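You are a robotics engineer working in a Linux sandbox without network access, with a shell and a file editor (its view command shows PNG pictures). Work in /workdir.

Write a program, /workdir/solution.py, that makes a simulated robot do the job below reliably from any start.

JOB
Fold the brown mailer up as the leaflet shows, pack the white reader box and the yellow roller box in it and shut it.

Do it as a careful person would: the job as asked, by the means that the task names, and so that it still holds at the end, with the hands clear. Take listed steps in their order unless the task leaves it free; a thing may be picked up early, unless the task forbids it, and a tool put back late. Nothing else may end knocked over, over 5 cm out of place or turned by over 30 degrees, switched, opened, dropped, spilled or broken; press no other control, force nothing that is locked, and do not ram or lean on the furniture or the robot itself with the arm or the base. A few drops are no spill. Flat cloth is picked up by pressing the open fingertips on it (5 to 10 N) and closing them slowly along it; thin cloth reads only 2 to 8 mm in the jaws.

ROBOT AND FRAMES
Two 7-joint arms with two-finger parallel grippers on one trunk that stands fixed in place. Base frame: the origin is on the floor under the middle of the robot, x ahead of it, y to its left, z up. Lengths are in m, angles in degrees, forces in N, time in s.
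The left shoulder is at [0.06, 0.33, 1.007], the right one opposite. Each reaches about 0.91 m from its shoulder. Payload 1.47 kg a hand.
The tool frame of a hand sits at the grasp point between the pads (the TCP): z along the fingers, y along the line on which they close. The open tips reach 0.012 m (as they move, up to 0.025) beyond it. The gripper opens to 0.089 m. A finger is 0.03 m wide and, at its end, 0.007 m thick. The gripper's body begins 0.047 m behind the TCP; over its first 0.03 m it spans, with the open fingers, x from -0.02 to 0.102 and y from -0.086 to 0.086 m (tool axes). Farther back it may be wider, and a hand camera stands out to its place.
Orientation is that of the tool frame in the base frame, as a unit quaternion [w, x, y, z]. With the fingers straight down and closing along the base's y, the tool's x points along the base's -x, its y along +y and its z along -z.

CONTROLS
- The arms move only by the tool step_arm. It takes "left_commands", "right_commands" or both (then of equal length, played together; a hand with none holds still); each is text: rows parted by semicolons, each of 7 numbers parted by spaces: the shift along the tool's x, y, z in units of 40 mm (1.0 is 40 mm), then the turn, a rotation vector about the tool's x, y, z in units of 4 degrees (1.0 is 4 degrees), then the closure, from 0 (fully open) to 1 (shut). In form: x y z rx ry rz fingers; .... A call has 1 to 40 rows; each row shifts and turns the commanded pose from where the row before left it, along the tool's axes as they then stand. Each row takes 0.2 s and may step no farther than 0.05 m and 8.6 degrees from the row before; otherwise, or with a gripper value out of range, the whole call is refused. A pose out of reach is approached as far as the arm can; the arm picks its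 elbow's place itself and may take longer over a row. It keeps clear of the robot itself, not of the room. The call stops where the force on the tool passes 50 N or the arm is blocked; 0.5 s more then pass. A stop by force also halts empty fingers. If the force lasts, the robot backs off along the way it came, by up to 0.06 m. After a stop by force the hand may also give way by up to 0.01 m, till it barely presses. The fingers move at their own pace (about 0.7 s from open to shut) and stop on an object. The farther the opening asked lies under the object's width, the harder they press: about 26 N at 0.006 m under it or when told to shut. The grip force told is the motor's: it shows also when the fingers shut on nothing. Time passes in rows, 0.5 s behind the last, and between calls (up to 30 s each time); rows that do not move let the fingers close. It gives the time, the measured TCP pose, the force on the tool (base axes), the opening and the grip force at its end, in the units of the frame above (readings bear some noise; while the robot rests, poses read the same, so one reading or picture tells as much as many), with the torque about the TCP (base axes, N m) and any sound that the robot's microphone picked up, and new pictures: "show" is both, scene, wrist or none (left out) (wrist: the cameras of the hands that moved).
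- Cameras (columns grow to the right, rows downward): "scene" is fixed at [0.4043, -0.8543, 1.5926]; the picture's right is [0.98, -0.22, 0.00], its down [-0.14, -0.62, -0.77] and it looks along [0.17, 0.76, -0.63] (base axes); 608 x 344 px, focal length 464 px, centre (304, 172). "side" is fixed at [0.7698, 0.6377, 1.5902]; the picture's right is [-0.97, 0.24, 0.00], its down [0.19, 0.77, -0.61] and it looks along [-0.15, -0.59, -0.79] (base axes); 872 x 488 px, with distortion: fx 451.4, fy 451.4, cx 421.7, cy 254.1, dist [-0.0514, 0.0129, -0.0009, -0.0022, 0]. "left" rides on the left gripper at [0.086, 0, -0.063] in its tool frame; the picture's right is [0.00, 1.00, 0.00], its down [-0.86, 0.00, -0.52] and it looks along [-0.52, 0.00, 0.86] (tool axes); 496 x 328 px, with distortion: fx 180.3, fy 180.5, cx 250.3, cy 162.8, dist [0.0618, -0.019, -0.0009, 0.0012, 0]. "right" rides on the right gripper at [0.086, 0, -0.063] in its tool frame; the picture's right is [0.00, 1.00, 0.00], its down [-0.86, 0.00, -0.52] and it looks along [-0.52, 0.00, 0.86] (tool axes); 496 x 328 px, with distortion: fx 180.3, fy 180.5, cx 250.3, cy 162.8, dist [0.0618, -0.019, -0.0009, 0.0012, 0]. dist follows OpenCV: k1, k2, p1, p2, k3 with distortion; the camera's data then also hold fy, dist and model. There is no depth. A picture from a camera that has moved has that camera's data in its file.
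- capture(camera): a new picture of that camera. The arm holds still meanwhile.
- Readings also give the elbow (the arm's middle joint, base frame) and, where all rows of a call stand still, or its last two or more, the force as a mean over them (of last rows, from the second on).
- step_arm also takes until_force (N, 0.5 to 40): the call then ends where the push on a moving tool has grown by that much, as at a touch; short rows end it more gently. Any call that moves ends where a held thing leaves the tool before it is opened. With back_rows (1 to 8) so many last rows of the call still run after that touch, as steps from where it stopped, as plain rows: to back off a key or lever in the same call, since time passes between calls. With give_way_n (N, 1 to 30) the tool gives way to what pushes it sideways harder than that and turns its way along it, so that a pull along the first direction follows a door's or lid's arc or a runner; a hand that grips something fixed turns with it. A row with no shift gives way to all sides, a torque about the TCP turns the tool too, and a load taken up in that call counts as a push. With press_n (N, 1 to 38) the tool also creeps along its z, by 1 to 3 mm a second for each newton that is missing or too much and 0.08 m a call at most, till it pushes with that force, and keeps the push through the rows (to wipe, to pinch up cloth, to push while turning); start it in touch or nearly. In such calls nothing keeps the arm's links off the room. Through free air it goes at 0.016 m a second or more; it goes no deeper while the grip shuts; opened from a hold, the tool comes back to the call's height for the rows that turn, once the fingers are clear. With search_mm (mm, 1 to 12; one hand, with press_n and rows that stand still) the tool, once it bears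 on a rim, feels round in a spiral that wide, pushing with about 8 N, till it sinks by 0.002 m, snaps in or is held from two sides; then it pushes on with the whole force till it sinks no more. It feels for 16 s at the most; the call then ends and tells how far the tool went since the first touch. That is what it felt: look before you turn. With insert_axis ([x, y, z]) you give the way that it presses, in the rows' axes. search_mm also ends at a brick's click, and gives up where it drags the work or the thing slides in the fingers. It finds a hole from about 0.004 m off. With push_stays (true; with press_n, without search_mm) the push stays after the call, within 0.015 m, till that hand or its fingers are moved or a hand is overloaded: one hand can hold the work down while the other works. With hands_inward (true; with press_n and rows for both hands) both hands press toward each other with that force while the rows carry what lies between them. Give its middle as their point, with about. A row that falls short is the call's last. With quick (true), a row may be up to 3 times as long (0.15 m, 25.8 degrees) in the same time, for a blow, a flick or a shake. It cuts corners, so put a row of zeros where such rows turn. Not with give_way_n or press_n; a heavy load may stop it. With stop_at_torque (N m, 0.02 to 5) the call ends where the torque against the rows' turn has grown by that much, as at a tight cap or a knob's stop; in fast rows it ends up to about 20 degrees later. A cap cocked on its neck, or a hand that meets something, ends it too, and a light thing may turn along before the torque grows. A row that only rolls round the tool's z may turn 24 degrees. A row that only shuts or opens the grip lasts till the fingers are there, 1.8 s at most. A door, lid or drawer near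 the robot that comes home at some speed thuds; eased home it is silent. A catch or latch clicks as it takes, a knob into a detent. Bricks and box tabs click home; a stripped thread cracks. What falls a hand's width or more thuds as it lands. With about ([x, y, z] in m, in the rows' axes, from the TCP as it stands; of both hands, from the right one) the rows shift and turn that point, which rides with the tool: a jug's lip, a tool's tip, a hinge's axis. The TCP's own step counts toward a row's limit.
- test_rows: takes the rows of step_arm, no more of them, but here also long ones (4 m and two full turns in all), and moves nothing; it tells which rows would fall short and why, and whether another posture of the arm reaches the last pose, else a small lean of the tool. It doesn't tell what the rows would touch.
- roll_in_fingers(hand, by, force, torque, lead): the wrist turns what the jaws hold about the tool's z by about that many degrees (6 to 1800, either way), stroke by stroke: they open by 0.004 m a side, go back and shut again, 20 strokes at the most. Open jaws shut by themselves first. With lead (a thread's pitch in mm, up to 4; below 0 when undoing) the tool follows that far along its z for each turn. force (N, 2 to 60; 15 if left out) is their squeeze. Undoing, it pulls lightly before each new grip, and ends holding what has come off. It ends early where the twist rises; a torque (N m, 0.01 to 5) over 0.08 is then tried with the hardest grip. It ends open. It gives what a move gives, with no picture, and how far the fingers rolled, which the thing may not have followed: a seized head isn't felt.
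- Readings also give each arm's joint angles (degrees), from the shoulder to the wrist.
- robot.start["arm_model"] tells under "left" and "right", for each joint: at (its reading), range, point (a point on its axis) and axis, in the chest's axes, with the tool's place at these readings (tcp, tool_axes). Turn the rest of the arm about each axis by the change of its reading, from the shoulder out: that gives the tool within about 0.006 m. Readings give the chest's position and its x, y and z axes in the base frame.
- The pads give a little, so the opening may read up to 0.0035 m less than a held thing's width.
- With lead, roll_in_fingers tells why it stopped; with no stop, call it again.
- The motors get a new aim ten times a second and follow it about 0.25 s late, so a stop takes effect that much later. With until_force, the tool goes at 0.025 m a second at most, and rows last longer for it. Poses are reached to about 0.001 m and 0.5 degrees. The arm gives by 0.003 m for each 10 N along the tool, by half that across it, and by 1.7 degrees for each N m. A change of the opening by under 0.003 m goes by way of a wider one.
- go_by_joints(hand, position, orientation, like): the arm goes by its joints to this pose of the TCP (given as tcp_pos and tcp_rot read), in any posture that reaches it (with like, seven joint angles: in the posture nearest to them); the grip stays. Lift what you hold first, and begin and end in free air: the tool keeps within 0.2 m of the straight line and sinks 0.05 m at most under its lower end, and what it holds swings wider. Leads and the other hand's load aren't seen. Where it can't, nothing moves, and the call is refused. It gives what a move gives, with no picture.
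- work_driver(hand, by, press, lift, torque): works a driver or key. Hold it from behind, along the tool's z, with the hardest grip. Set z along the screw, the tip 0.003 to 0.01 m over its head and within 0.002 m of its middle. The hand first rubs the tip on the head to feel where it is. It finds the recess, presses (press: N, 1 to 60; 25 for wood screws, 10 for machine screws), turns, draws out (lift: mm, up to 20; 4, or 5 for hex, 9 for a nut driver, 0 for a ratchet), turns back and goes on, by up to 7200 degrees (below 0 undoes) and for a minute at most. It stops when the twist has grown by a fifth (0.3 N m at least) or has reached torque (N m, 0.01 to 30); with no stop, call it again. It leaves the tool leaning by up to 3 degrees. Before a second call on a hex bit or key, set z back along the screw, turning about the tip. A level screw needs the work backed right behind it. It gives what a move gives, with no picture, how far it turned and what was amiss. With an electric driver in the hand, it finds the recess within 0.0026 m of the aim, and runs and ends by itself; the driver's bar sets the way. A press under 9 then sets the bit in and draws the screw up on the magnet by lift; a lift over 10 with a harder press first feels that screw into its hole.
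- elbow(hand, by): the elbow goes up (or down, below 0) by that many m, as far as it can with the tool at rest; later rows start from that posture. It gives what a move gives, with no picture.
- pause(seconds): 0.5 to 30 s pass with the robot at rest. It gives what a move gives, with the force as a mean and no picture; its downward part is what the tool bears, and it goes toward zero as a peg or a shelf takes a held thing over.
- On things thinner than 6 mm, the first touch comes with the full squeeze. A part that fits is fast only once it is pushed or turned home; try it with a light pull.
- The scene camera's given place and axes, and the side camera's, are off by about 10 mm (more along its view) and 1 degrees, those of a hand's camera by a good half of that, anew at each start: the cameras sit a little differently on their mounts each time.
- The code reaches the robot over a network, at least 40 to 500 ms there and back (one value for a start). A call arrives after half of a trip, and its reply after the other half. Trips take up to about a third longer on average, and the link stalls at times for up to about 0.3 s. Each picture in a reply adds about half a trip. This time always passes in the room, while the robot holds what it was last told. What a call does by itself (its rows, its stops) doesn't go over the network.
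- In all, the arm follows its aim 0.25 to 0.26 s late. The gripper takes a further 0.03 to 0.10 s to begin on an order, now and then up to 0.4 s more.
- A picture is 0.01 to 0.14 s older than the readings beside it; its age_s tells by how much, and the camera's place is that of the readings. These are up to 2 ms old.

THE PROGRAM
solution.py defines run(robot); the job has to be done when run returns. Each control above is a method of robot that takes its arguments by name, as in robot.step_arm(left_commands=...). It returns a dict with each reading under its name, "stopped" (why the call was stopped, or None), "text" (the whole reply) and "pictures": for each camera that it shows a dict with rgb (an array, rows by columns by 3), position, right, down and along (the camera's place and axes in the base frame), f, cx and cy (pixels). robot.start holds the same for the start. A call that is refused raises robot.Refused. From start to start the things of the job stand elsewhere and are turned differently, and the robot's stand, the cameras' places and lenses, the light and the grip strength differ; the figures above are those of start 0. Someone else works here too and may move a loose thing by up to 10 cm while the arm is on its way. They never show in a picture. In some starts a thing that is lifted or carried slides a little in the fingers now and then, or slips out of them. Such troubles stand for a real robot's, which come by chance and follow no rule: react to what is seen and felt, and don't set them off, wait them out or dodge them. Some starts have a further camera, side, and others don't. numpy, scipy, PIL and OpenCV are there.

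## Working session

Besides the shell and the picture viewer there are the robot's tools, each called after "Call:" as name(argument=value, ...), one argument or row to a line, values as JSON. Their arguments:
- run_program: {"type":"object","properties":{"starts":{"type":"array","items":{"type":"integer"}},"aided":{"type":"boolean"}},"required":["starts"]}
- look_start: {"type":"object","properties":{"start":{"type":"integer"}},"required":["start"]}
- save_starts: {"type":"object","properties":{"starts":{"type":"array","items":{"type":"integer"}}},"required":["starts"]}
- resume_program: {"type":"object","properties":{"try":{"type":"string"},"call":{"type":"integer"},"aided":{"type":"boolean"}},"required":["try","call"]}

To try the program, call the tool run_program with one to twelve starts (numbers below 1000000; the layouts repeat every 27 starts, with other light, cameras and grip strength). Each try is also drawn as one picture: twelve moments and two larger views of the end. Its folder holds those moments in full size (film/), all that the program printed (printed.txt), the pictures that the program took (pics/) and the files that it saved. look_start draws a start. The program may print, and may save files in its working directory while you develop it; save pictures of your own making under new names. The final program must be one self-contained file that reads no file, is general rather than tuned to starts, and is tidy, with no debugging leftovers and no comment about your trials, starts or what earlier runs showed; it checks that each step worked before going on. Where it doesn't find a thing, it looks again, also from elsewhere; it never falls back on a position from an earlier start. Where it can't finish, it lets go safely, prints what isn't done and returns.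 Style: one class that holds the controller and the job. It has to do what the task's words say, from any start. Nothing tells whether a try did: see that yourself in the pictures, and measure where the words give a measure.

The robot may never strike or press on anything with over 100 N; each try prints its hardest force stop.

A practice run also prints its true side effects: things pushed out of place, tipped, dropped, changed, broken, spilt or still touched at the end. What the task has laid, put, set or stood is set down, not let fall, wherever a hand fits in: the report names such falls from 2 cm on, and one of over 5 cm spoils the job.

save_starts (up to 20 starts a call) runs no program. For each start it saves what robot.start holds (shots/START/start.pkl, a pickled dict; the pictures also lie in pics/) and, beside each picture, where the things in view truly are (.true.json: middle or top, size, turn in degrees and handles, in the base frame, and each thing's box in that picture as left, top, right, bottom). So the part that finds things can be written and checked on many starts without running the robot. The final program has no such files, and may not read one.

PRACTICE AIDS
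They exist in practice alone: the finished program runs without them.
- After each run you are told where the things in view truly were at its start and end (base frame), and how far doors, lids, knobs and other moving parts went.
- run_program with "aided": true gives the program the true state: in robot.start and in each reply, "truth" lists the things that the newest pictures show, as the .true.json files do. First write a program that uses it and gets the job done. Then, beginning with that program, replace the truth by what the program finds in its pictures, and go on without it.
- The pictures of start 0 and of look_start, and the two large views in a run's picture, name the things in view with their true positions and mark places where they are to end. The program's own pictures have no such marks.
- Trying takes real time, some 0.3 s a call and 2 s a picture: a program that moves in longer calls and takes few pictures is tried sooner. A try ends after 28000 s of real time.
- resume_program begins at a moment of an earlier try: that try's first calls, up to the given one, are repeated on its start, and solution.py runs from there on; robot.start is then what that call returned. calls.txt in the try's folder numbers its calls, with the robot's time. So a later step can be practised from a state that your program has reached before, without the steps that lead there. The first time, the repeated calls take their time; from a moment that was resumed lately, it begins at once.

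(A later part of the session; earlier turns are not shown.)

```bash
cd /workdir; cat src/10_motion.py src/50_fold.py
```

```text
class MailerJob:
    """Controller of both arms and the steps of the job. A step that goes wrong raises RuntimeError."""

    def __init__(self, robot):
        self.robot = robot
        self.reading = robot.start
        self.arms = robot.start['arm_model']
        self.chest = np.array(robot.start['chest position']) * 1000
        self.aim = {side: self.pose(side) for side in HAND}
        self.unsure = {side: False for side in HAND}
        self.closure = {side: 0.0 for side in HAND}
        self.mount = {hand: np.zeros(6) for hand in HAND.values()}
        self.holds = {side: None for side in HAND}
        self.clicks = 0
        self.angle = {name: 0.0 for name in PANELS}
        self.boxes = {name: None for name in GOODS}
        self.blocked = self.reserved = np.zeros(self.bench_grid(5).shape[:2], bool)
        self.set_frame((450, 0), -90)

    # ---------------------------------------------------------------- frames and readings

    def set_frame(self, middle, yaw):
        self.origin = np.array([middle[0], middle[1], BENCH])
        self.yaw = yaw
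        self.axes = yawed(yaw)

    def pose(self, side):
        w, x, y, z = self.reading[HAND[side] + '_tcp_rot']
        return np.array(self.reading[HAND[side] + '_tcp_pos']) * 1000, Rotation.from_quat([x, y, z, w]).as_matrix()

    def opening(self, side):
        return self.reading[HAND[side] + '_opening'] * 1000

    def force(self, side):
        return self.axes.T @ self.reading[HAND[side] + '_force']

    def tip(self, side, offset=(0, 0, 0)):
        """Measured place of the fingertips in the mailer's frame."""
        position, axes = self.pose(side)
        reach = tip_reach(closure_for(self.opening(side)))
        return self.axes.T @ (position + axes @ (np.array(offset) + [0, 0, reach]) - self.origin)

    def at(self, point, axes, closure=1, offset=(0, 0, 0), side=RIGHT, place=None):
        """Waypoint that puts the fingertips, plus an offset in tool axes, at a point of the mailer's frame.

        With side LEFT everything is mirrored, so that one description serves both halves.
        With a place (x, y and yaw) the mailer is thought to lie there."""
        x, y, yaw = (*self.origin[:2], self.yaw) if place is None else place
        frame, flip = yawed(yaw) @ np.diag([side, 1, 1]), np.diag([1, side, 1])
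        axes = frame @ axes @ flip
        reach = flip @ offset + [0, 0, tip_reach(closure)]
        return (x, y, BENCH) + frame @ point - axes @ reach, axes, closure

    def here(self, side, shift=(0, 0, 0), closure=None):
        """The hand's present aim, shifted in the mailer's frame."""
        position, axes = self.aim[side]
        return position + self.axes @ shift, axes, self.closure[side] if closure is None else closure

    def shifted(self, waypoint, shift):
        return waypoint[0] + self.axes @ shift, waypoint[1], waypoint[2]

    def turned(self, waypoint, point, axis, angle):
        """The waypoint turned about a line of the mailer's frame."""
        turn = rotation(self.axes @ axis, angle)
        pivot = self.origin + self.axes @ point
        return pivot + turn @ (waypoint[0] - pivot), turn @ waypoint[1], waypoint[2]

    # ---------------------------------------------------------------- arm model

    def chain(self, side, joints):
        """TCP, tool axes, and a point and the direction of each joint's axis."""
        arm = self.arms[HAND[side]]
        turn, shift, points, directions = np.eye(3), np.zeros(3), [], []
        for point, axis, rest, joint in zip(arm['point'], arm['axis'], arm['at'], joints):
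            point, axis = np.array(point) * 1000 + self.chest, np.array(axis) / np.linalg.norm(axis)
            points.append(turn @ point + shift)
            directions.append(turn @ axis)
            step = rotation(axis, joint - rest)
            shift, turn = shift + turn @ (point - step @ point), turn @ step
        tcp = turn @ (np.array(arm['tcp']) * 1000 + self.chest) + shift
        return tcp, turn @ np.array(arm['tool_axes']).T, np.array(points), np.array(directions)

    def shoulder(self, side):
        return np.array(self.arms[HAND[side]]['point'][0]) * 1000 + self.chest

    def posture(self, side, waypoint):
        """Joint angles for a waypoint with the elbow up and the wrist bent down, and by how much they miss it."""
        arm = self.arms[HAND[side]]
        low, high = np.array(arm['range']).T + [[3], [-3]]
        low[5] = 0
        toward = waypoint[0] - self.shoulder(side)
        bearing = np.sign(arm['axis'][0][2]) * np.degrees(np.arctan2(toward[1], toward[0]))
        best = None
        for roll in (0, -115, 115):
            joints = np.array([bearing, 25, 0, 90, 0, 55, roll], float)
            for step in range(30):
                tcp, axes, points, directions = self.chain(side, joints)
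                error = np.r_[waypoint[0] - tcp, 200 * Rotation.from_matrix(waypoint[1] @ axes.T).as_rotvec()]
                jacobian = np.vstack([np.cross(directions, tcp - points).T, 200 * directions.T])
                jacobian[:, 2] = 0
                change = np.degrees(np.linalg.solve(jacobian.T @ jacobian + 100 * np.eye(7), jacobian.T @ error))
                joints = np.clip(joints + change * min(1, 25 / (np.abs(change).max() + 1e-9)), low, high)
                if np.abs(change).max() < 0.02:
                    break
            miss = np.linalg.norm(error)
            if best is None or miss < best[1]:
                best = joints, miss
            if miss < 0.5:
                break
        return best

    # ---------------------------------------------------------------- motion

    def note(self, reading):
        self.reading = reading
        self.clicks += sum(line.count('click') for line in reading['text'].split('\n') if line.startswith('heard'))

    def rows(self, paths):
        """Rows of step_arm that take the hands through their waypoints in step."""
        rows = {side: [] for side in paths}
        now = {side: self.aim[side] for side in paths}
        for index in range(max(map(len, paths.values()))):
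            goal = {side: path[min(index, len(path) - 1)] for side, path in paths.items()}
            shift = {side: goal[side][0] - now[side][0] for side in paths}
            turn = {side: Rotation.from_matrix(now[side][1].T @ goal[side][1]).as_rotvec(degrees=True)
                    for side in paths}
            count = 1
            for side in paths:
                rolls = np.linalg.norm(turn[side][:2]) < 1e-4 and np.linalg.norm(shift[side]) < 1e-4
                need = max(np.linalg.norm(shift[side]) / 40, np.linalg.norm(turn[side]) / (23.5 if rolls else 8.5))
                count = max(count, int(np.ceil(need - 1e-6)))
            for side in paths:
                axes = now[side][1]
                for _ in range(count):
                    row = [*(axes.T @ shift[side] / count / 40), *(turn[side] / count / 4), goal[side][2]]
                    rows[side].append(' '.join('%.5f' % number for number in row))
                    axes = axes @ Rotation.from_rotvec(turn[side] / count, degrees=True).as_matrix()
            now = goal
        return rows

    def move(self, paths, **options):
        """Run each hand through its list of waypoints."""
        rows = self.rows(paths)
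        short = False
        for first in range(0, len(next(iter(rows.values()))), 40):
            commands = {HAND[side] + '_commands': ';'.join(lines[first:first + 40]) for side, lines in rows.items()}
            self.note(self.robot.step_arm(**commands, **options))
            short = short or 'out of reach' in self.reading['text']
            if self.reading['stopped']:
                break
        stopped = self.reading['stopped']
        for side, path in paths.items():
            position, axes = self.pose(side)
            push = np.array(self.reading[HAND[side] + '_force'])
            self.closure[side] = path[-1][2]
            if stopped or short or 'press_n' in options:
                self.aim[side], self.unsure[side] = (position - push / ARM_STIFFNESS, axes), True
            elif self.unsure[side] and np.linalg.norm(push) < 2:
                self.aim[side], self.unsure[side] = (position, axes), False
            else:
                self.aim[side] = path[-1][:2]
        if stopped and 'held thing left' in stopped:
            self.move({side: self.rest_of(side, path) for side, path in paths.items()}, **options)
        elif stopped and 'until_force' not in options:
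            raise RuntimeError('the arm was stopped: ' + stopped)

    def strokes(self, side, *paths):
        """Run a hand through several paths. It lags behind its aim, so it reaches a turning point only at a path's end."""
        for path in paths:
            self.move({side: path})

    def rest_of(self, side, path):
        """The part of a path that lies ahead of the hand."""
        distances = [np.linalg.norm(waypoint[0] - self.aim[side][0]) for waypoint in path]
        return path[int(np.argmin(distances)):]

    def swing(self, side, waypoint):
        """Go to a waypoint in free air by the joints, which also unwinds the wrist."""
        x, y, z, w = Rotation.from_matrix(waypoint[1]).as_quat()
        try:
            self.note(self.robot.go_by_joints(hand=HAND[side], position=(waypoint[0] / 1000).tolist(),
                                              orientation=[float(w), float(x), float(y), float(z)],
                                              like=self.posture(side, waypoint)[0].tolist()))
        except self.robot.Refused as refusal:
            raise RuntimeError('the %s arm found no way: %s' % (HAND[side], refusal))
        self.aim[side], self.unsure[side] = self.pose(side), False
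        if self.reading['stopped']:
            raise RuntimeError('the arm was stopped: ' + self.reading['stopped'])

    def push(self, side, newtons, direction, waypoints, **options):
        """Creep in a direction of the mailer's frame till the hand pushes with that force."""
        axis = self.aim[side][1].T @ self.axes @ direction
        self.move({side: waypoints}, press_n=newtons, insert_axis=axis.tolist(), **options)

    def press(self, side, newtons, rows=6, want=None):
        """Press down and stay so. A pressing arm also shoves away from its shoulder, which is made up for.

        With want, the sideways force on the hand is then trimmed to that."""
        outward = (self.axes.T @ (self.aim[side][0] - self.shoulder(side)))[:2]
        trim = np.r_[-0.22 * newtons * outward / np.linalg.norm(outward), 0]
        if want is not None:
            trim[:2] -= 0.5 * np.array(want)
        shares = np.interp(range(rows), [1, rows - 3], [0, 1])
        self.push(side, newtons, (0, 0, -1), [self.here(side, trim * share) for share in shares], push_stays=True)
        for _ in range(0 if want is None else 2):
            excess = self.force(side)[:2] - want
            if np.linalg.norm(excess) < 5:
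                break
            self.push(side, newtons, (0, 0, -1), [self.here(side, np.r_[0.45 * excess, 0])] * 3, push_stays=True)

    def settle(self, side, height, offset=(0, 0, 0)):
        """Bring the fingertips to a height more exactly than a plain move does."""
        for _ in range(3):
            error = height - self.tip(side, offset)[2]
            if abs(error) < 0.25:
                break
            self.move({side: [self.here(side, (0, 0, error))]})

    # ---------------------------------------------------------------- taking and giving up holds

    def bearing(self, side):
        """Bearing of the hand's camera: 0 is outward, away from the other arm, and 90 straight ahead."""
        x, y, _ = self.aim[side][1][:, 0]
        return np.degrees(np.arctan2(x, -side * y))

    def station(self, side, camera, out=200):
        """Waypoint high up beside the mailer, from where the hand sees it. The camera cannot face its own shoulder."""
        if -125 < camera < -20:
            camera = -125 if camera < -65 else -20
        return self.at((out, -30, 210), downward(camera), self.closure[side], side=side, place=(*self.origin[:2], -90))

    def park(self, side, out=200):
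        self.move({side: [self.station(side, self.bearing(side), out)]})

    def ready(self, side, camera):
        """Go to the station with the camera on a bearing."""
        if np.linalg.norm(self.aim[side][0] - self.station(side, camera)[0]) > 80:
            self.park(side)
        self.swing(side, self.station(side, camera))

    def release(self, side):
        """Stop pressing, open the jaws a little, back out along the fingers and go to the station."""
        position, axes = self.pose(side)
        if self.opening(side) > JAWS * (1 - self.closure[side]) + 1.2:
            width = min(self.opening(side) + 28, JAWS)
            self.move({side: [(position, axes, self.closure[side])] + [(position, axes, closure_for(width))] * 2})
            if self.opening(side) < width - 14:
                self.move({side: [(position, axes, closure_for(min(width + 10, JAWS)))] * 4})
        if position[2] < BENCH + 200:
            self.move({side: [(position - back * axes[:, 2], axes, self.closure[side]) for back in (0, 85)]})
        self.holds[side] = None
        self.park(side)

    def hold_flat(self, point, axes, closure, newtons, want=None):
        """Pin the card to the bench with both fingertips of the left hand."""
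        height = 6.5 + 15 * abs(axes[2, 0]) + (JAWS * (1 - closure) / 2 + 4.6) * abs(axes[2, 1])
        self.move({LEFT: [self.at((*point, height + rise), axes, closure) for rise in (60, 40, 25, 12, 5, 0)]})
        self.press(LEFT, newtons, 8, want)
        self.holds[LEFT], self.angle['base'] = 'flat', 0

    def on_front_wall(self, side, radius, closure, angle=75):
        return self.at((50, -WALL_V - radius * cosd(angle), HINGE_Z + radius * sind(angle)),
                       downward(0, 90 - angle, -90), closure, side=side)

    def hold_front_wall(self, side, newtons):
        """Grip the raised front wall from above, and press the mailer down by it."""
        if self.holds[side] != 'front wall':
            self.ready(side, 0)
            self.look()
            angle = np.clip(self.angle['front wall'], 60, 90)
            self.move({side: [self.on_front_wall(side, radius, 0.55, angle) for radius in (120, 90, 60, 40, 18)]
                       + [self.on_front_wall(side, 18, closure) for closure in (0.8, 1, 1)]})
            if not 1.2 < self.opening(side) < 6:
                raise RuntimeError('the %s hand missed the front wall' % HAND[side])
            self.holds[side], self.angle['front wall'] = 'front wall', 75
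        if newtons:
            self.press(side, newtons)

    def hold_side_wall(self, side):
        """Grip a finished side wall from above, and press the mailer down by it."""
        if self.holds[side] != 'side wall':
            self.ready(side, -90)
            self.look()
            self.move({side: [self.at((RIM_U, -22 - 0.3 * (z - 42), z), downward(-90, 18, -90), closure, side=side)
< truncated lines 286-304 >
...raise RuntimeError('the finger missed the front edge')
        self.strokes(RIGHT, [at_edge(*swung(angle, min(radius, 61) - 9 + angle / 14))
                             for angle in (*range(3, 25, 3), *range(28, 57, 4))], [at_edge(*swung(56, 70))])
        self.move({RIGHT: [at_edge(90, 90)]})

    def fold_front_wall(self):
        """Lift the front wall by its edge, then get under it and bend it far over, so that it stays up."""
        def behind(angle, radius, u=80, lean=None):
            out, height = swung(angle, radius)
            lean = lean or np.interp(angle, [115, 150], [35, 17])
            return self.at((u, -WALL_V - out, height), downward(90, lean, -90), 1, NARROW)

        self.ready(LEFT, 90)
        self.ready(RIGHT, 90)
        self.move({LEFT: [self.at((-15, 24, 130), downward(90, 15, 90), 0)],
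                   RIGHT: [self.at((60, -130, 130), downward(90))]})
        if self.look('front wall') and self.angle['front wall'] < 5:
            self.place_blank()
            return self.fold_front_wall()
        self.hold_flat((-15, 24), downward(90, 20, 90), 0, 38, (0, 6))
        self.look()
        for _ in range(4):
            if self.angle['front wall'] >= 16:
                break
            self.lift_front_edge()
            self.look('front wall')
        else:
            raise RuntimeError('the finger keeps slipping off the front edge')
        self.strokes(RIGHT, [behind(30, 82, 50, 15), behind(15, 76)]
                     + [behind(angle, 52) for angle in (*range(20, 141, 10), 149)],
                     [behind(angle, 54) for angle in range(135, 70, -15)] + [behind(75, 92)])
        self.angle['front wall'] = 75
        self.ready(RIGHT, 0)
        self.check(front_wall=62)

    def start_back_crease(self):
        """Pin the back wall and swing the base up by the front wall and down again, which leaves the lid raised."""
        def swinging(angle):
            grip = self.turned(self.on_front_wall(RIGHT, 18, 1), (0, WALL_V, HINGE_Z), (-1, 0, 0), angle)
            crease = 0, WALL_V - 2 * WALL_V * cosd(angle), HINGE_Z + 2 * WALL_V * sind(angle)
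            return self.turned(grip, crease, (1, 0, 0), 0.5 * angle)

        if not self.holds[LEFT]:
            self.ready(LEFT, 90)
            self.ready(RIGHT, 0)
            self.look('base', 'back wall')
            if self.angle['back wall'] >= 14:
                return
        self.move({LEFT: [self.here(LEFT, (0, 0, 30))]})
        self.hold_flat((-30, 92), downward(90, 18, 90), 0, 30)
        self.hold_front_wall(RIGHT, 0)
        self.strokes(RIGHT, [swinging(angle) for angle in range(2, 59, 4)], [swinging(angle) for angle in (50, 42, 34, 27)])
        self.release(LEFT)
        self.move({RIGHT: [swinging(angle) for angle in range(24, -1, -4)]})
        self.angle['back wall'] = 20
        self.ready(LEFT, 0)
        self.check(back_wall=14)

    def fold_back_wall(self):
        """Pin the left side flap, reach under the raised lid and bend the back wall far over with it."""
        low, high = sideways((0.77, 0, 0.64), (-1, 0, 0)), sideways((0.88, 0.15, 0.45), (-0.3, 0, 1))

        def behind(angle, radius, u, axes):
            out, height = swung(angle, radius)
            return self.at(touching((u, WALL_V + out, height), (0, -sind(angle), cosd(angle)), axes)
                           + CARD / 2 * np.array([0, -sind(angle), cosd(angle)]), axes)

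        def over(angle):
            axes = blend(high, downward(180, 28, 45), np.interp(angle, [95, 135], [0, 1]))
            return behind(angle, np.interp(angle, [75, 95, 115, 135, 145], [180, 150, 100, 60, 52]), 62, axes)

        self.ready(LEFT, 0)
        if not self.holds[RIGHT]:
            self.look('base', 'back wall')
        self.hold_flat((-205, 0), downward(180, 5, 180), 0.2, 25, (0, 0))
        self.release(RIGHT)
        self.look()
        self.ready(RIGHT, 150)
        self.strokes(RIGHT, [self.at((u, 228, z), low) for u, z in ((190, 130), (150, 90), (115, 50), (100, 34), (76, 33))],
                     [behind(angle, 182, 66, blend(low, high, min((angle - 18) / 24, 1))) for angle in range(25, 66, 10)]
                     + [over(angle) for angle in (*range(75, 136, 10), 140, 145, 149)],
                     [over(angle) for angle in range(145, 64, -10)] + [self.at((200, 130, 170), high)])
        self.angle['back wall'] = 71
        self.move({RIGHT: [self.station(RIGHT, 180, 230)]})
        self.ready(RIGHT, 0)
        self.release(LEFT)
        self.check(back_wall=60)

    # ---------------------------------------------------------------- ears

    def fold_ear(self, side, end):
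        """Sweep an ear of the back wall (end 1) or the front wall (end -1) far in."""
        height = 20 if end > 0 else 16

        def axes(angle):
            if end < 0:
                return downward(0, 12, 0)
            return downward(np.interp(angle, [0, 120], [0, -25]), np.interp(angle, [45, 135], [30, 15]),
                            np.interp(angle, [60, 150], [0, -70]))

        def behind(angle, shift=(0, 0, 0), lean=None):
            radius = np.interp(angle, [0, 60, 100], [52, 45, 38] if end > 0 else [46, 40, 36])
            lean = lean or (np.interp(angle, [0, 90, 150], [0, 8, 20]) if end > 0 else 15)
            wall = WALL_V + height * sind(lean) / cosd(lean)
            point = EAR_U + radius * cosd(angle), end * (wall - radius * sind(angle)), height
            return self.at(touching(point, (-sind(angle), -end * cosd(angle), 0), axes(angle)) + shift,
                           axes(angle), side=side)

        room = 14 if end > 0 else -30
        self.strokes(side, [behind(0, (u, room, z), 15) for u, z in ((60, 90), (25, 45), (0, 0))],
                     [behind(angle) for angle in (*range(0, 136, 15), 152)],
                     [behind(angle) for angle in (130, 110, 90, 70)] + [behind(70, (45, -5 * end, 70))])

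    def fold_ears(self, side):
        if self.holds[side]:
            self.release(side)
        self.ready(side, 0)
        self.hold_front_wall(-side, 15)
        self.look()
        names = HAND[side] + ' front ear', HAND[side] + ' back ear'
        for name, end in zip(names, (-1, 1)):
            if self.angle[name] < 62:
                self.fold_ear(side, end)
                self.angle[name] = 76
        self.park(side)
        self.check(**{name: 62 for name in names}, back_wall=52)

    # ---------------------------------------------------------------- side walls

    def under_flap(self, side, v, point, lean=35, camera=180, depth=14):
        """Waypoint that sets the fingers' side, so far up from their tips, against a point given by u and z."""
        u, z = point + heading(-lean) * (15 * abs(cosd(camera)) + 11.5 * abs(sind(camera)))
        return self.at((u, v, z), downward(camera, lean, 0), 1, (0, 0, -depth), side)

    @staticmethod
    def flap_end(angle, tilt=0):
        """u and z of the end of a straight side flap, with the mailer tipped up on that side by the tilt."""
        return np.array([-SIDE_U, HINGE_Z]) + 2 * SIDE_U * heading(tilt) + STRIP * heading(tilt + angle)

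    def raise_side(self, side):
        """Tip the mailer by its front wall, get a finger under a side flap and bend it up, so that it stays raised."""
        def under(point, lean=35, depth=14):
            return self.under_flap(side, -10, point, lean, 180, depth)

        def lifting(angle):
            return under(self.flap_end(angle), np.interp(angle, [40, 85], [35, 0]), np.interp(angle, [50, 80], [14, 22]))

        def tipped(tilt):
            return self.turned(self.on_front_wall(-side, 18, 1), (-side * SIDE_U, 0, 0), (0, -side, 0), tilt)

        if self.holds[side]:
            self.release(side)
        self.ready(side, 180)
        self.hold_front_wall(-side, 0)
        self.move({side: [under(np.array([245, 120]))]})
        self.look()
        self.move({-side: [tipped(tilt) for tilt in np.linspace(0, 9, 6)]})
        self.move({side: [under(self.flap_end(0, 9) + gap, depth=28) for gap in ((20, 10), (10, -3), (0, 0))]})
        shares = np.linspace(0.1, 1, 10)
        self.move({side: [under(self.flap_end(40 * share, 9 * (1 - share)), depth=28 - 14 * share) for share in shares],
                   -side: [tipped(9 * (1 - share)) for share in shares]})
        self.strokes(side, [lifting(angle) for angle in range(45, 96, 5)], [lifting(angle) for angle in range(85, 34, -10)]
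                     + [under(self.flap_end(35) + (35, 10)), under(np.array([245, 170]))])
        name = HAND[side] + ' outer wall'
        self.angle[name] = 42
        self.check(**{name: 28})

    def at_ears(self, side, u, v, z, closure):
        return self.at((u, v, z), downward(-90, 9, -90), closure, side=side)

    def leave_ears(self, side):
        u, v, z = self.tip(side) * (side, 1, 1)
        self.move({side: [self.at_ears(side, u, v, z + 1, 1)] + [
            self.at_ears(side, u, v, z, closure)
            for u, z, closure in ((u, z + 2, 0.91), (93, 22, 0.91), (93, 36, 0.91), (93, 50, 0.91), (96, 62, 0.8),
                                  (100, 110, 0.75))]})
        self.holds[side] = None
        self.angle.update({HAND[side] + ' front ear': 85, HAND[side] + ' back ear': 80})

    def pinch_ears(self, side, v, z):
        """Come down astride the tips of two ears, and pinch them."""
        self.move({side: [self.at_ears(side, 102, v, height, 0.6) for height in (90, 60, z + 8, z)]
                   + [self.at_ears(side, u, v, z, closure) for u, closure in ((100, 0.7), (98, 0.8), (95, 0.9), (93, 1), (92, 1))]})
        if not 1.2 < self.opening(side) < 7:
            raise RuntimeError('the %s hand missed the ears' % HAND[side])
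        self.holds[side] = 'ears'
        self.angle.update({HAND[side] + ' front ear': 92, HAND[side] + ' back ear': 92})

    def square_walls(self):
        """Pinch both right ears and drag them down, which pulls the back wall up; the left ears finish that and keep it."""
        self.ready(RIGHT, -90)
        self.hold_front_wall(LEFT, 0)
        self.move({RIGHT: [self.at_ears(RIGHT, 125, -30, 150, 0.6), self.at_ears(RIGHT, 102, 6.5, 110, 0.6)],
                   LEFT: [self.on_front_wall(LEFT, 18, 1, angle) for angle in (80, 85, 91)]})
        self.press(LEFT, 10, 5)
        self.angle.update({'front wall': 91, 'right front ear': 86, 'left front ear': 86})
        self.look('back wall')
        self.pinch_ears(RIGHT, 6.5, swung(self.angle['back wall'] + 90, 52)[1] + 4)
        self.move({RIGHT: [self.at_ears(RIGHT, 92, v, z, 1) for v, z in ((4, 25), (1.5, 19), (-0.5, 13), (-2, 7), (-2, 2))]})
        self.angle.update({'back wall': 86, 'right outer wall': 35, 'left back ear': 84, 'left outer wall': 35})
        self.release(LEFT)
        self.ready(LEFT, -90)
        self.move({LEFT: [self.at_ears(LEFT, 110, -50, 140, 0.6), self.at_ears(LEFT, 102, 1, 110, 0.6)]})
        self.check(back_wall=76)
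        self.pinch_ears(LEFT, 2, 18)
        self.leave_ears(RIGHT)
        self.move({LEFT: [self.at_ears(LEFT, 91, 1, z, 1) for z in (14, 9, 4)]})
        self.press(LEFT, 26)
        self.park(RIGHT)
        self.angle['back wall'] = 90
        self.check(back_wall=86)

    def roll_side(self, side):
        """Stand a side flap up, roll it over the ears between the open jaws and push its tabs into their slots."""
        def raising(angle):
            return self.under_flap(side, -30, self.flap_end(angle), np.interp(angle, [40, 80], [35, 0]),
                                   np.interp(angle, [60, 90], [180, 270]), np.interp(angle, [10, 25, 50, 80], [9, 14, 14, 22]))

        def astride(point, width, gap, depth=0.0):
            return self.at((point[0], -30, point[1]), downward(-90), closure_for(width), (0, width / 2 + gap, -depth), side)

        def bending(angle, radius, width, gap, depth=0.0):
            point = np.array([SIDE_U, HINGE_Z + OUTER]) + radius * heading(90 + angle) + 1.25 * heading(angle)
            return astride(point, width, gap, depth)

        def folding(angle, radius):
            point = np.array([SIDE_U - TOP, HINGE_Z + OUTER]) + radius * heading(90 + angle) + 1.25 * heading(angle)
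            return astride(point, 100 - point[0], 0)

        def closing(width, z):
            return self.at((100.5 - width / 2, -30, z), downward(-90), closure_for(width), side=side)

        self.ready(side, 180)
        self.move({side: [self.under_flap(side, -30, np.array([245, 150]))]})
        self.look(HAND[side] + ' outer wall')
        start = np.clip(self.angle[HAND[side] + ' outer wall'], 15, 35) - 5
        self.move({side: [self.shifted(raising(start), (side * out, 0, rise)) for out, rise in ((30, 45), (18, 22))]})
        self.move({side: [raising(start)]}, until_force=8)
        self.move({side: [raising(angle) for angle in np.linspace(start + 4, 90, 15)]})
        self.clicks = 0
        self.strokes(side, [bending(angle, 47, 0, 11.5, 7.5) for angle in range(5, 46, 5)],
                     [bending(45 + 4.5 * step, 44 + step / 2, 6.5 * step, 6) for step in range(1, 11)],
                     [folding(angle, 48 if angle < 130 else 50) for angle in range(100, 141, 10)]
                     + [closing(42, 20), closing(38, 11)],
                     [closing(*step) for step in ((31, 10), (26, 11), (21, 13), (17, 15), (13, 17), (10, 19))])
        self.angle.update({HAND[side] + ' ' + name: angle for name, angle in (
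            ('outer wall', 90), ('wall top', 85), ('inner wall', 95), ('front ear', 90), ('back ear', 90))})
        self.latch(side)

    def latch(self, side):
        """Drag the rolled wall down between the jaws, and press on its top, till both tabs have clicked."""
        def above(z, closure):
            return self.at((RIM_U, -30, z), downward(-90), closure, side=side)

        for _ in range(3):
            self.move({side: [above(20, 1)] * 2})
            if not 6 < self.opening(side) < 13:
                raise RuntimeError('the %s wall is not rolled in' % HAND[side])
            self.press(side, 34, 10)
            self.move({side: [above(20, 1), above(20, 0.75), above(20, 0.75), above(75, 0.75)]})
            if self.clicks < 2:
                self.move({side: [above(75, 1)] * 2 + [above(RIM_Z + 3, 1)]})
                self.press(side, 25)
                self.move({side: [above(75, 1)]})
            if self.clicks >= 2:
                self.move({side: [self.here(side, (0, -10, 50))]})
                return self.park(side)
            self.move({side: [above(75, 0.7)] * 2 + [above(45, 0.7), above(20, 0.7)]})
        raise RuntimeError('the tabs of the %s wall did not click' % HAND[side])

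    def roll_right_side(self):
        if self.holds[LEFT] != 'ears':
            self.square_walls()
        self.roll_side(RIGHT)

    def roll_left_side(self):
        self.hold_side_wall(RIGHT)
        if self.holds[LEFT]:
            self.leave_ears(LEFT)
        self.roll_side(LEFT)
        self.release(RIGHT)
```

```bash
cd /workdir; sed -n 1,30p src/50_fold.py; tail -8 src/10_motion.py; cat src/40_slide.py src/90_run.py; sed -n '/def at_ears/,/def roll_side/p' /tmp/src_047/50_fold.py
```

```text
    # ---------------------------------------------------------------- taking and giving up holds

    def bearing(self, side):
        """Bearing of the hand's camera: 0 is outward, away from the other arm, and 90 straight ahead."""
        x, y, _ = self.aim[side][1][:, 0]
        return np.degrees(np.arctan2(x, -side * y))

    def station(self, side, camera, out=200):
        """Waypoint high up beside the mailer, from where the hand sees it. The camera cannot face its own shoulder."""
        if -125 < camera < -20:
            camera = -125 if camera < -65 else -20
        return self.at((out, -30, 210), downward(camera), self.closure[side], side=side, place=(*self.origin[:2], -90))

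    def park(self, side, out=200):
        self.move({side: [self.station(side, self.bearing(side), out)]})

    def ready(self, side, camera):
        """Go to the station with the camera on a bearing."""
        if np.linalg.norm(self.aim[side][0] - self.station(side, camera)[0]) > 80:
            self.park(side)
        self.swing(side, self.station(side, camera))

    def release(self, side):
        """Stop pressing, open the jaws a little, back out along the fingers and go to the station."""
        position, axes = self.pose(side)
        if self.opening(side) > JAWS * (1 - self.closure[side]) + 1.2:
            width = min(self.opening(side) + 28, JAWS)
            self.move({side: [(position, axes, self.closure[side])] + [(position, axes, closure_for(width))] * 2})
            if self.opening(side) < width - 14:

    def settle(self, side, height, offset=(0, 0, 0)):
        """Bring the fingertips to a height more exactly than a plain move does."""
        for _ in range(3):
            error = height - self.tip(side, offset)[2]
            if abs(error) < 0.25:
                break
            self.move({side: [self.here(side, (0, 0, error))]})

    # ---------------------------------------------------------------- placing the blank

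    def map_bench(self, views):
        """Cells of 5 mm on which something stands, and the x of the bench's front edge."""
        grid = self.bench_grid(5)
        clear = ndimage.binary_closing(self.clear_ground(views, grid) > 0.5, np.ones((2, 2)))
        labels, _ = ndimage.label(clear)
        clear = labels == np.argmax(np.bincount(labels[clear]))
        edge = np.median(grid[clear.argmax(0), 0, 0][np.abs(grid[0, :, 1]) < 400])
        return ~clear & (grid[..., 0] > edge + 15), edge

    @staticmethod
    def footprint(yaw, extra=()):
        """Cells of 5 mm that the turned blank covers, with further outlines."""
        shape = np.zeros((131, 131), np.uint8)
        for outline in [panel[3] for panel in PANELS.values()] + list(extra):
            corners = np.array(outline) @ yawed(yaw)[:2, :2].T / 5 + 65
            cv2.fillPoly(shape, [np.int32(np.round(corners[:, ::-1]))], 1)
        return shape.astype(np.float32)

    def plan_route(self, blocked, edge):
        """Poses along which the blank slides, clear of other things, to where both arms can fold it."""
        yaws = self.yaw - wrap(self.yaw + 90, 4) + np.arange(0, 360, 4)
        near = cv2.GaussianBlur(blocked.astype(np.float32), (0, 0), 1.2)
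        crowding, cramped = (np.array([cv2.filter2D(near, -1, self.footprint(yaw, extra))[::2, ::2] for yaw in yaws])
                             for extra in ((), ELBOW_ROOM))
        yaw, x, y = np.meshgrid(yaws, np.arange(*AREA[0], 10), np.arange(*AREA[1], 10), indexing='ij')
        nearest_notch = x - NOTCH[1] * sind(yaw) - NOTCH[0] * np.abs(cosd(yaw))
        toll = 1 + crowding + (np.maximum(edge + 70 - x, 0) + np.maximum(max(320, edge + 25) - nearest_notch, 0)) / 4
        awkward = (30 * np.maximum(np.abs(wrap(yaw + 90 - y / 12)) - 2, 0) + 15 * np.abs(wrap(yaw + 90))
                   + 5 * np.maximum(np.abs(y) - 40, 0) + 8 * np.maximum(np.abs(x - 480) - 20, 0))
        nodes = np.arange(toll.size).reshape(toll.shape)
        links = [(nodes, np.roll(nodes, 1, 0)), (nodes[:, 1:], nodes[:, :-1]), (nodes[..., 1:], nodes[..., :-1])]
        first, second = (np.concatenate([link[end].ravel() for link in links]) for end in (0, 1))
        graph = sparse.coo_matrix((2 * (toll.flat[first] + toll.flat[second]), (first, second)), (toll.size,) * 2)
        start = np.argmin(np.hypot(x - self.origin[0], y - self.origin[1]) + np.abs(wrap(yaw - self.yaw)))
        spent, before = dijkstra(graph, directed=False, indices=start, return_predecessors=True)
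        path = [np.argmin(spent + (awkward + 25 * cramped + 80 * toll).ravel())]
        while path[0] != start:
            path.insert(0, before[path[0]])
        route = np.c_[x.flat[path], y.flat[path], np.unwrap(yaw.flat[path], period=360)].astype(float)
        route[:, 2] += self.yaw - route[0, 2] - wrap(self.yaw - route[0, 2])
        route[0] = *self.origin[:2], self.yaw
        return ndimage.gaussian_filter1d(np.pad(route, ((2, 2), (0, 0)), 'edge'), 1, 0, mode='nearest')

    def swept(self, route):
        """Cells of 5 mm that the blank passes over on a route, and that the hands need at its end."""
        area = np.zeros(self.bench_grid(5).shape[:2], np.float32)
        for index, (x, y, yaw) in enumerate(route):
            shape = self.footprint(yaw, ELBOW_ROOM if index == len(route) - 1 else ())
            shift = np.array([[1, 0, (y - AREA[1][0]) / 5 - 65], [0, 1, (x - AREA[0][0]) / 5 - 65]])
            area = np.maximum(area, cv2.warpAffine(shape, shift, area.shape[::-1]))
        return area > 0.5

    def covered(self, box, margin):
        """Cells of 5 mm within a margin of a box."""
        local = (self.bench_grid(5) - box['middle']) @ yawed(box['yaw'])
        return (np.abs(local[..., :2]) < np.array(box['size'][:2]) / 2 + margin).all(-1)

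    def in_notch(self, pose, notch, camera, lean=0, out=0, z=0.4):
        """Waypoint with the shut fingers in the notch between an ear and a wing, for the blank at a pose."""
        point = NOTCH[0] + out, NOTCH[1] + out / 3, z + 4.6 * abs(sind(lean))
        return self.at(point, downward(camera, lean, -90), side=notch, place=pose)

    def wrist_roll(self, side, waypoint):
        """Bearing of the hand's camera from the way out from its shoulder; the wrist ends near 175 either way."""
        outward, camera = waypoint[0] - self.shoulder(side), waypoint[1][:, 0]
        return wrap(np.degrees(np.arctan2(camera[1], camera[0]) - np.arctan2(outward[1], outward[0])))

    def slide(self, route):
        """Set a finger into the notch on each side of the blank and carry it along a route between them."""
        facing = RIGHT if sind(np.mean(route[:, 2])) < 0 else LEFT
        grips = {}
        for side in HAND:
            waypoints = [self.in_notch(pose, side * facing, 0) for pose in route]
            roll = max(abs(self.wrist_roll(side, waypoint)) for waypoint in waypoints)
            reach = max(np.linalg.norm((waypoint[0] - self.shoulder(side))[:2]) for waypoint in waypoints)
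            grips[side] = side * facing, 0 if roll < 160 else 180, facing * np.clip((reach - 670) / 4.5, 0, 14)
            self.swing(side, self.in_notch(route[0], *grips[side], 30, 150))
        self.move({side: [self.in_notch(route[0], *grip, 9, 110)] for side, grip in grips.items()})
        if self.look():
            raise RuntimeError('the blank has been moved')
        start = *self.origin[:2], route[0, 2] + wrap(self.yaw - route[0, 2])
        self.move({side: [self.in_notch(start, *grip, 9, z) for z in (70, 35, 15, 6, 1.5)]
                   for side, grip in grips.items()})
        self.move({side: [self.here(side)] * 5 for side in HAND}, press_n=3)
        for side in HAND:
            if min(self.tip(side, (0, edge, 0))[2] for edge in (-4.6, 4.6)) > 1.6:
                raise RuntimeError('the %s finger missed its notch' % HAND[side])
        heights = {side: self.aim[side][0][2] - self.in_notch(start, *grips[side], z=0)[0][2] for side in HAND}
        self.move({side: [self.in_notch(pose, *grip, z=heights[side]) for pose in (start, *route[1:])]
                   for side, grip in grips.items()}, press_n=3)
        self.move({side: [self.in_notch(route[-1], *grip, out, z) for out, z in ((8, 1), (9, 20), (9, 110), (30, 150))]
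                   for side, grip in grips.items()})
        self.set_frame(route[-1][:2], route[-1][2])
        self.look()
        if np.linalg.norm(self.origin[:2] - route[-1][:2]) > 15 or abs(wrap(self.yaw - route[-1][2])) > 4:
            raise RuntimeError('the blank did not follow the fingers')

    def place_blank(self):
        """Bring the blank square in front of the robot, after taking the things to pack out of its way."""
        views = self.survey()
        blocked, edge = self.map_bench(views)
        self.boxes = {name: self.find_box(name, views) for name in GOODS}
        found = {name: box for name, box in self.boxes.items() if box}
        fixed = blocked.copy()
        for box in found.values():
            fixed &= ~self.covered(box, 12)
        route = self.plan_route(np.maximum(fixed, 0.15 * blocked), edge)
        self.blocked, self.reserved = fixed, self.swept(route) | (self.bench_grid(5)[..., 0] < edge)
        for name, box in found.items():
            if (self.reserved & self.covered(box, 2)).any():
                self.set_aside(name, *self.pick_up(name))
        if np.abs((route[-1] - route[0]) / (12, 12, 3)).max() > 1:
            turned_about = np.flatnonzero(np.diff(sind(route[:, 2]) < 0))
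            cut = turned_about[-1] + 1 if len(turned_about) else 0
            for leg in (route[:cut + 1], route[cut:]):
                if len(leg) > 1:
                    self.slide(leg)

    # ---------------------------------------------------------------- the job

    def stages(self):
        return [
            ('place the blank', self.place_blank),
            ('fold up the front wall', self.fold_front_wall),
            ('start the back crease', self.start_back_crease),
            ('fold up the back wall', self.fold_back_wall),
            ('fold in the right ears', self.fold_ears, RIGHT),
            ('fold in the left ears', self.fold_ears, LEFT),
            ('raise the left side flap', self.raise_side, LEFT),
            ('raise the right side flap', self.raise_side, RIGHT),
            ('stand the walls upright', self.square_walls),
            ('roll in the right wall', self.roll_right_side),
            ('roll in the left wall', self.roll_left_side),
            *(('pack the ' + name, self.pack, name) for name in GOODS),
            ('fold the tuck flap', self.fold_tuck_flap),
            ('fold the right wing', self.fold_wing, RIGHT),
            ('fold the left wing', self.fold_wing, LEFT),
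            ('shut the lid', self.shut_lid),
        ]

    def let_go(self):
        """Take both hands off the work and up to their stations."""
        for side in sorted(HAND, key=lambda side: self.holds[side] is not None):
            try:
                self.release(side)
            except (RuntimeError, self.robot.Refused) as trouble:
                print('While letting go:', trouble)

    def attempt(self, what, stage, *arguments):
        """Carry out a stage; after a mishap let go and begin it again. Tells whether it has worked."""
        for _ in range(3):
            try:
                stage(*arguments)
                return True
            except (RuntimeError, self.robot.Refused) as trouble:
                print('Trying to %s: %s' % (what, trouble))
                self.let_go()
        return False

    def run(self):
        stages = self.stages()
        for index, stage in enumerate(stages):
            if not self.attempt(*stage):
                print('Not done:', ', '.join(stage[0] for stage in stages[index:]))
                return
        print('The mailer is folded, packed and shut.')


def run(robot):
    MailerJob(robot).run()
    def at_ears(self, side, u, v, z, closure):
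        return self.at((u, v, z), downward(-90, 9, -90), closure, side=side)

    def leave_ears(self, side):
        u, v, z = self.tip(side) * (side, 1, 1)
        self.move({side: [self.at_ears(side, u, v, z + 1, 1)] + [
            self.at_ears(side, u, v, z, closure)
            for u, z, closure in ((u, z + 2, 0.91), (93, 20, 0.91), (93, 35, 0.91), (93, 50, 0.91), (96, 62, 0.8),
                                  (100, 110, 0.75))]})
        self.holds[side] = None

    def square_walls(self):
        """Pinch both right ears and drag them down, which pulls the walls upright; then the left ears keep them so."""
        self.ready(RIGHT, -90)
        self.hold_front_wall(LEFT, 0)
        self.move({RIGHT: [self.at_ears(RIGHT, 125, -30, 150, 0.7), self.at_ears(RIGHT, 100, 6.5, 110, 0.7)],
                   LEFT: [self.on_front_wall(LEFT, 18, 1, angle) for angle in (80, 85, 91)]})
        self.press(LEFT, 10, 5)
        self.angle['front wall'] = 91
        self.look()
        self.move({RIGHT: [self.at_ears(RIGHT, u, 6.5, z, closure) for u, z, closure in (
            (100, 90, 0.7), (100, 60, 0.7), (100, 35, 0.7), (98, 31, 0.8), (95, 31, 0.9), (93, 31, 1), (92, 31, 1))]})
        if not 1.2 < self.opening(RIGHT) < 7:
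            raise RuntimeError('the right hand missed the ears')
        self.press(RIGHT, 38, 14)
        for _ in range(2):
            if self.tip(RIGHT)[2] > 7:
                self.push(RIGHT, 38, (0, 0, -1), [self.here(RIGHT)] * 8, push_stays=True)
        u, v, z = self.tip(RIGHT)
        self.move({RIGHT: [self.at_ears(RIGHT, u, v, z, 1), self.at_ears(RIGHT, u, v, z + 3.5, 1)]})
        self.settle(RIGHT, z + 3.5)
        self.angle.update({'back wall': 89, 'right front ear': 90, 'right back ear': 90, 'right outer wall': 30})
        self.release(LEFT)
        self.hold_ears(LEFT)
        self.leave_ears(RIGHT)
        self.park(RIGHT)
        self.angle.update({'right front ear': 80, 'right back ear': 80})
        self.check(back_wall=85, front_wall=85)

    def hold_ears(self, side):
        """Press on the base between the tips of two ears and pinch them, so that both walls stay as they stand."""
        self.ready(side, -90)
        self.move({side: [self.at_ears(side, 110, -50, 140, 0.7), self.at_ears(side, 98, 1, 110, 0.7)]})
        self.look()
        self.move({side: [self.at_ears(side, u, 1, z, closure) for u, z, closure in (
            (98, 90, 0.7), (98, 60, 0.7), (98, 30, 0.7), (95, 24, 0.8), (91, 18, 0.9), (91, 8, 0.9))]})
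        self.press(side, 20)
        self.push(side, 22, (0, 0, -1), [self.here(side, closure=1)] * 3, push_stays=True)
        if not 1.2 < self.opening(side) < 7 or self.tip(side)[2] > 9:
            raise RuntimeError('the %s hand missed the ears' % HAND[side])
        self.holds[side] = 'ears'
        self.angle.update({HAND[side] + ' front ear': 93, HAND[side] + ' back ear': 93, HAND[side] + ' outer wall': 30})

    def roll_side(self, side):
```

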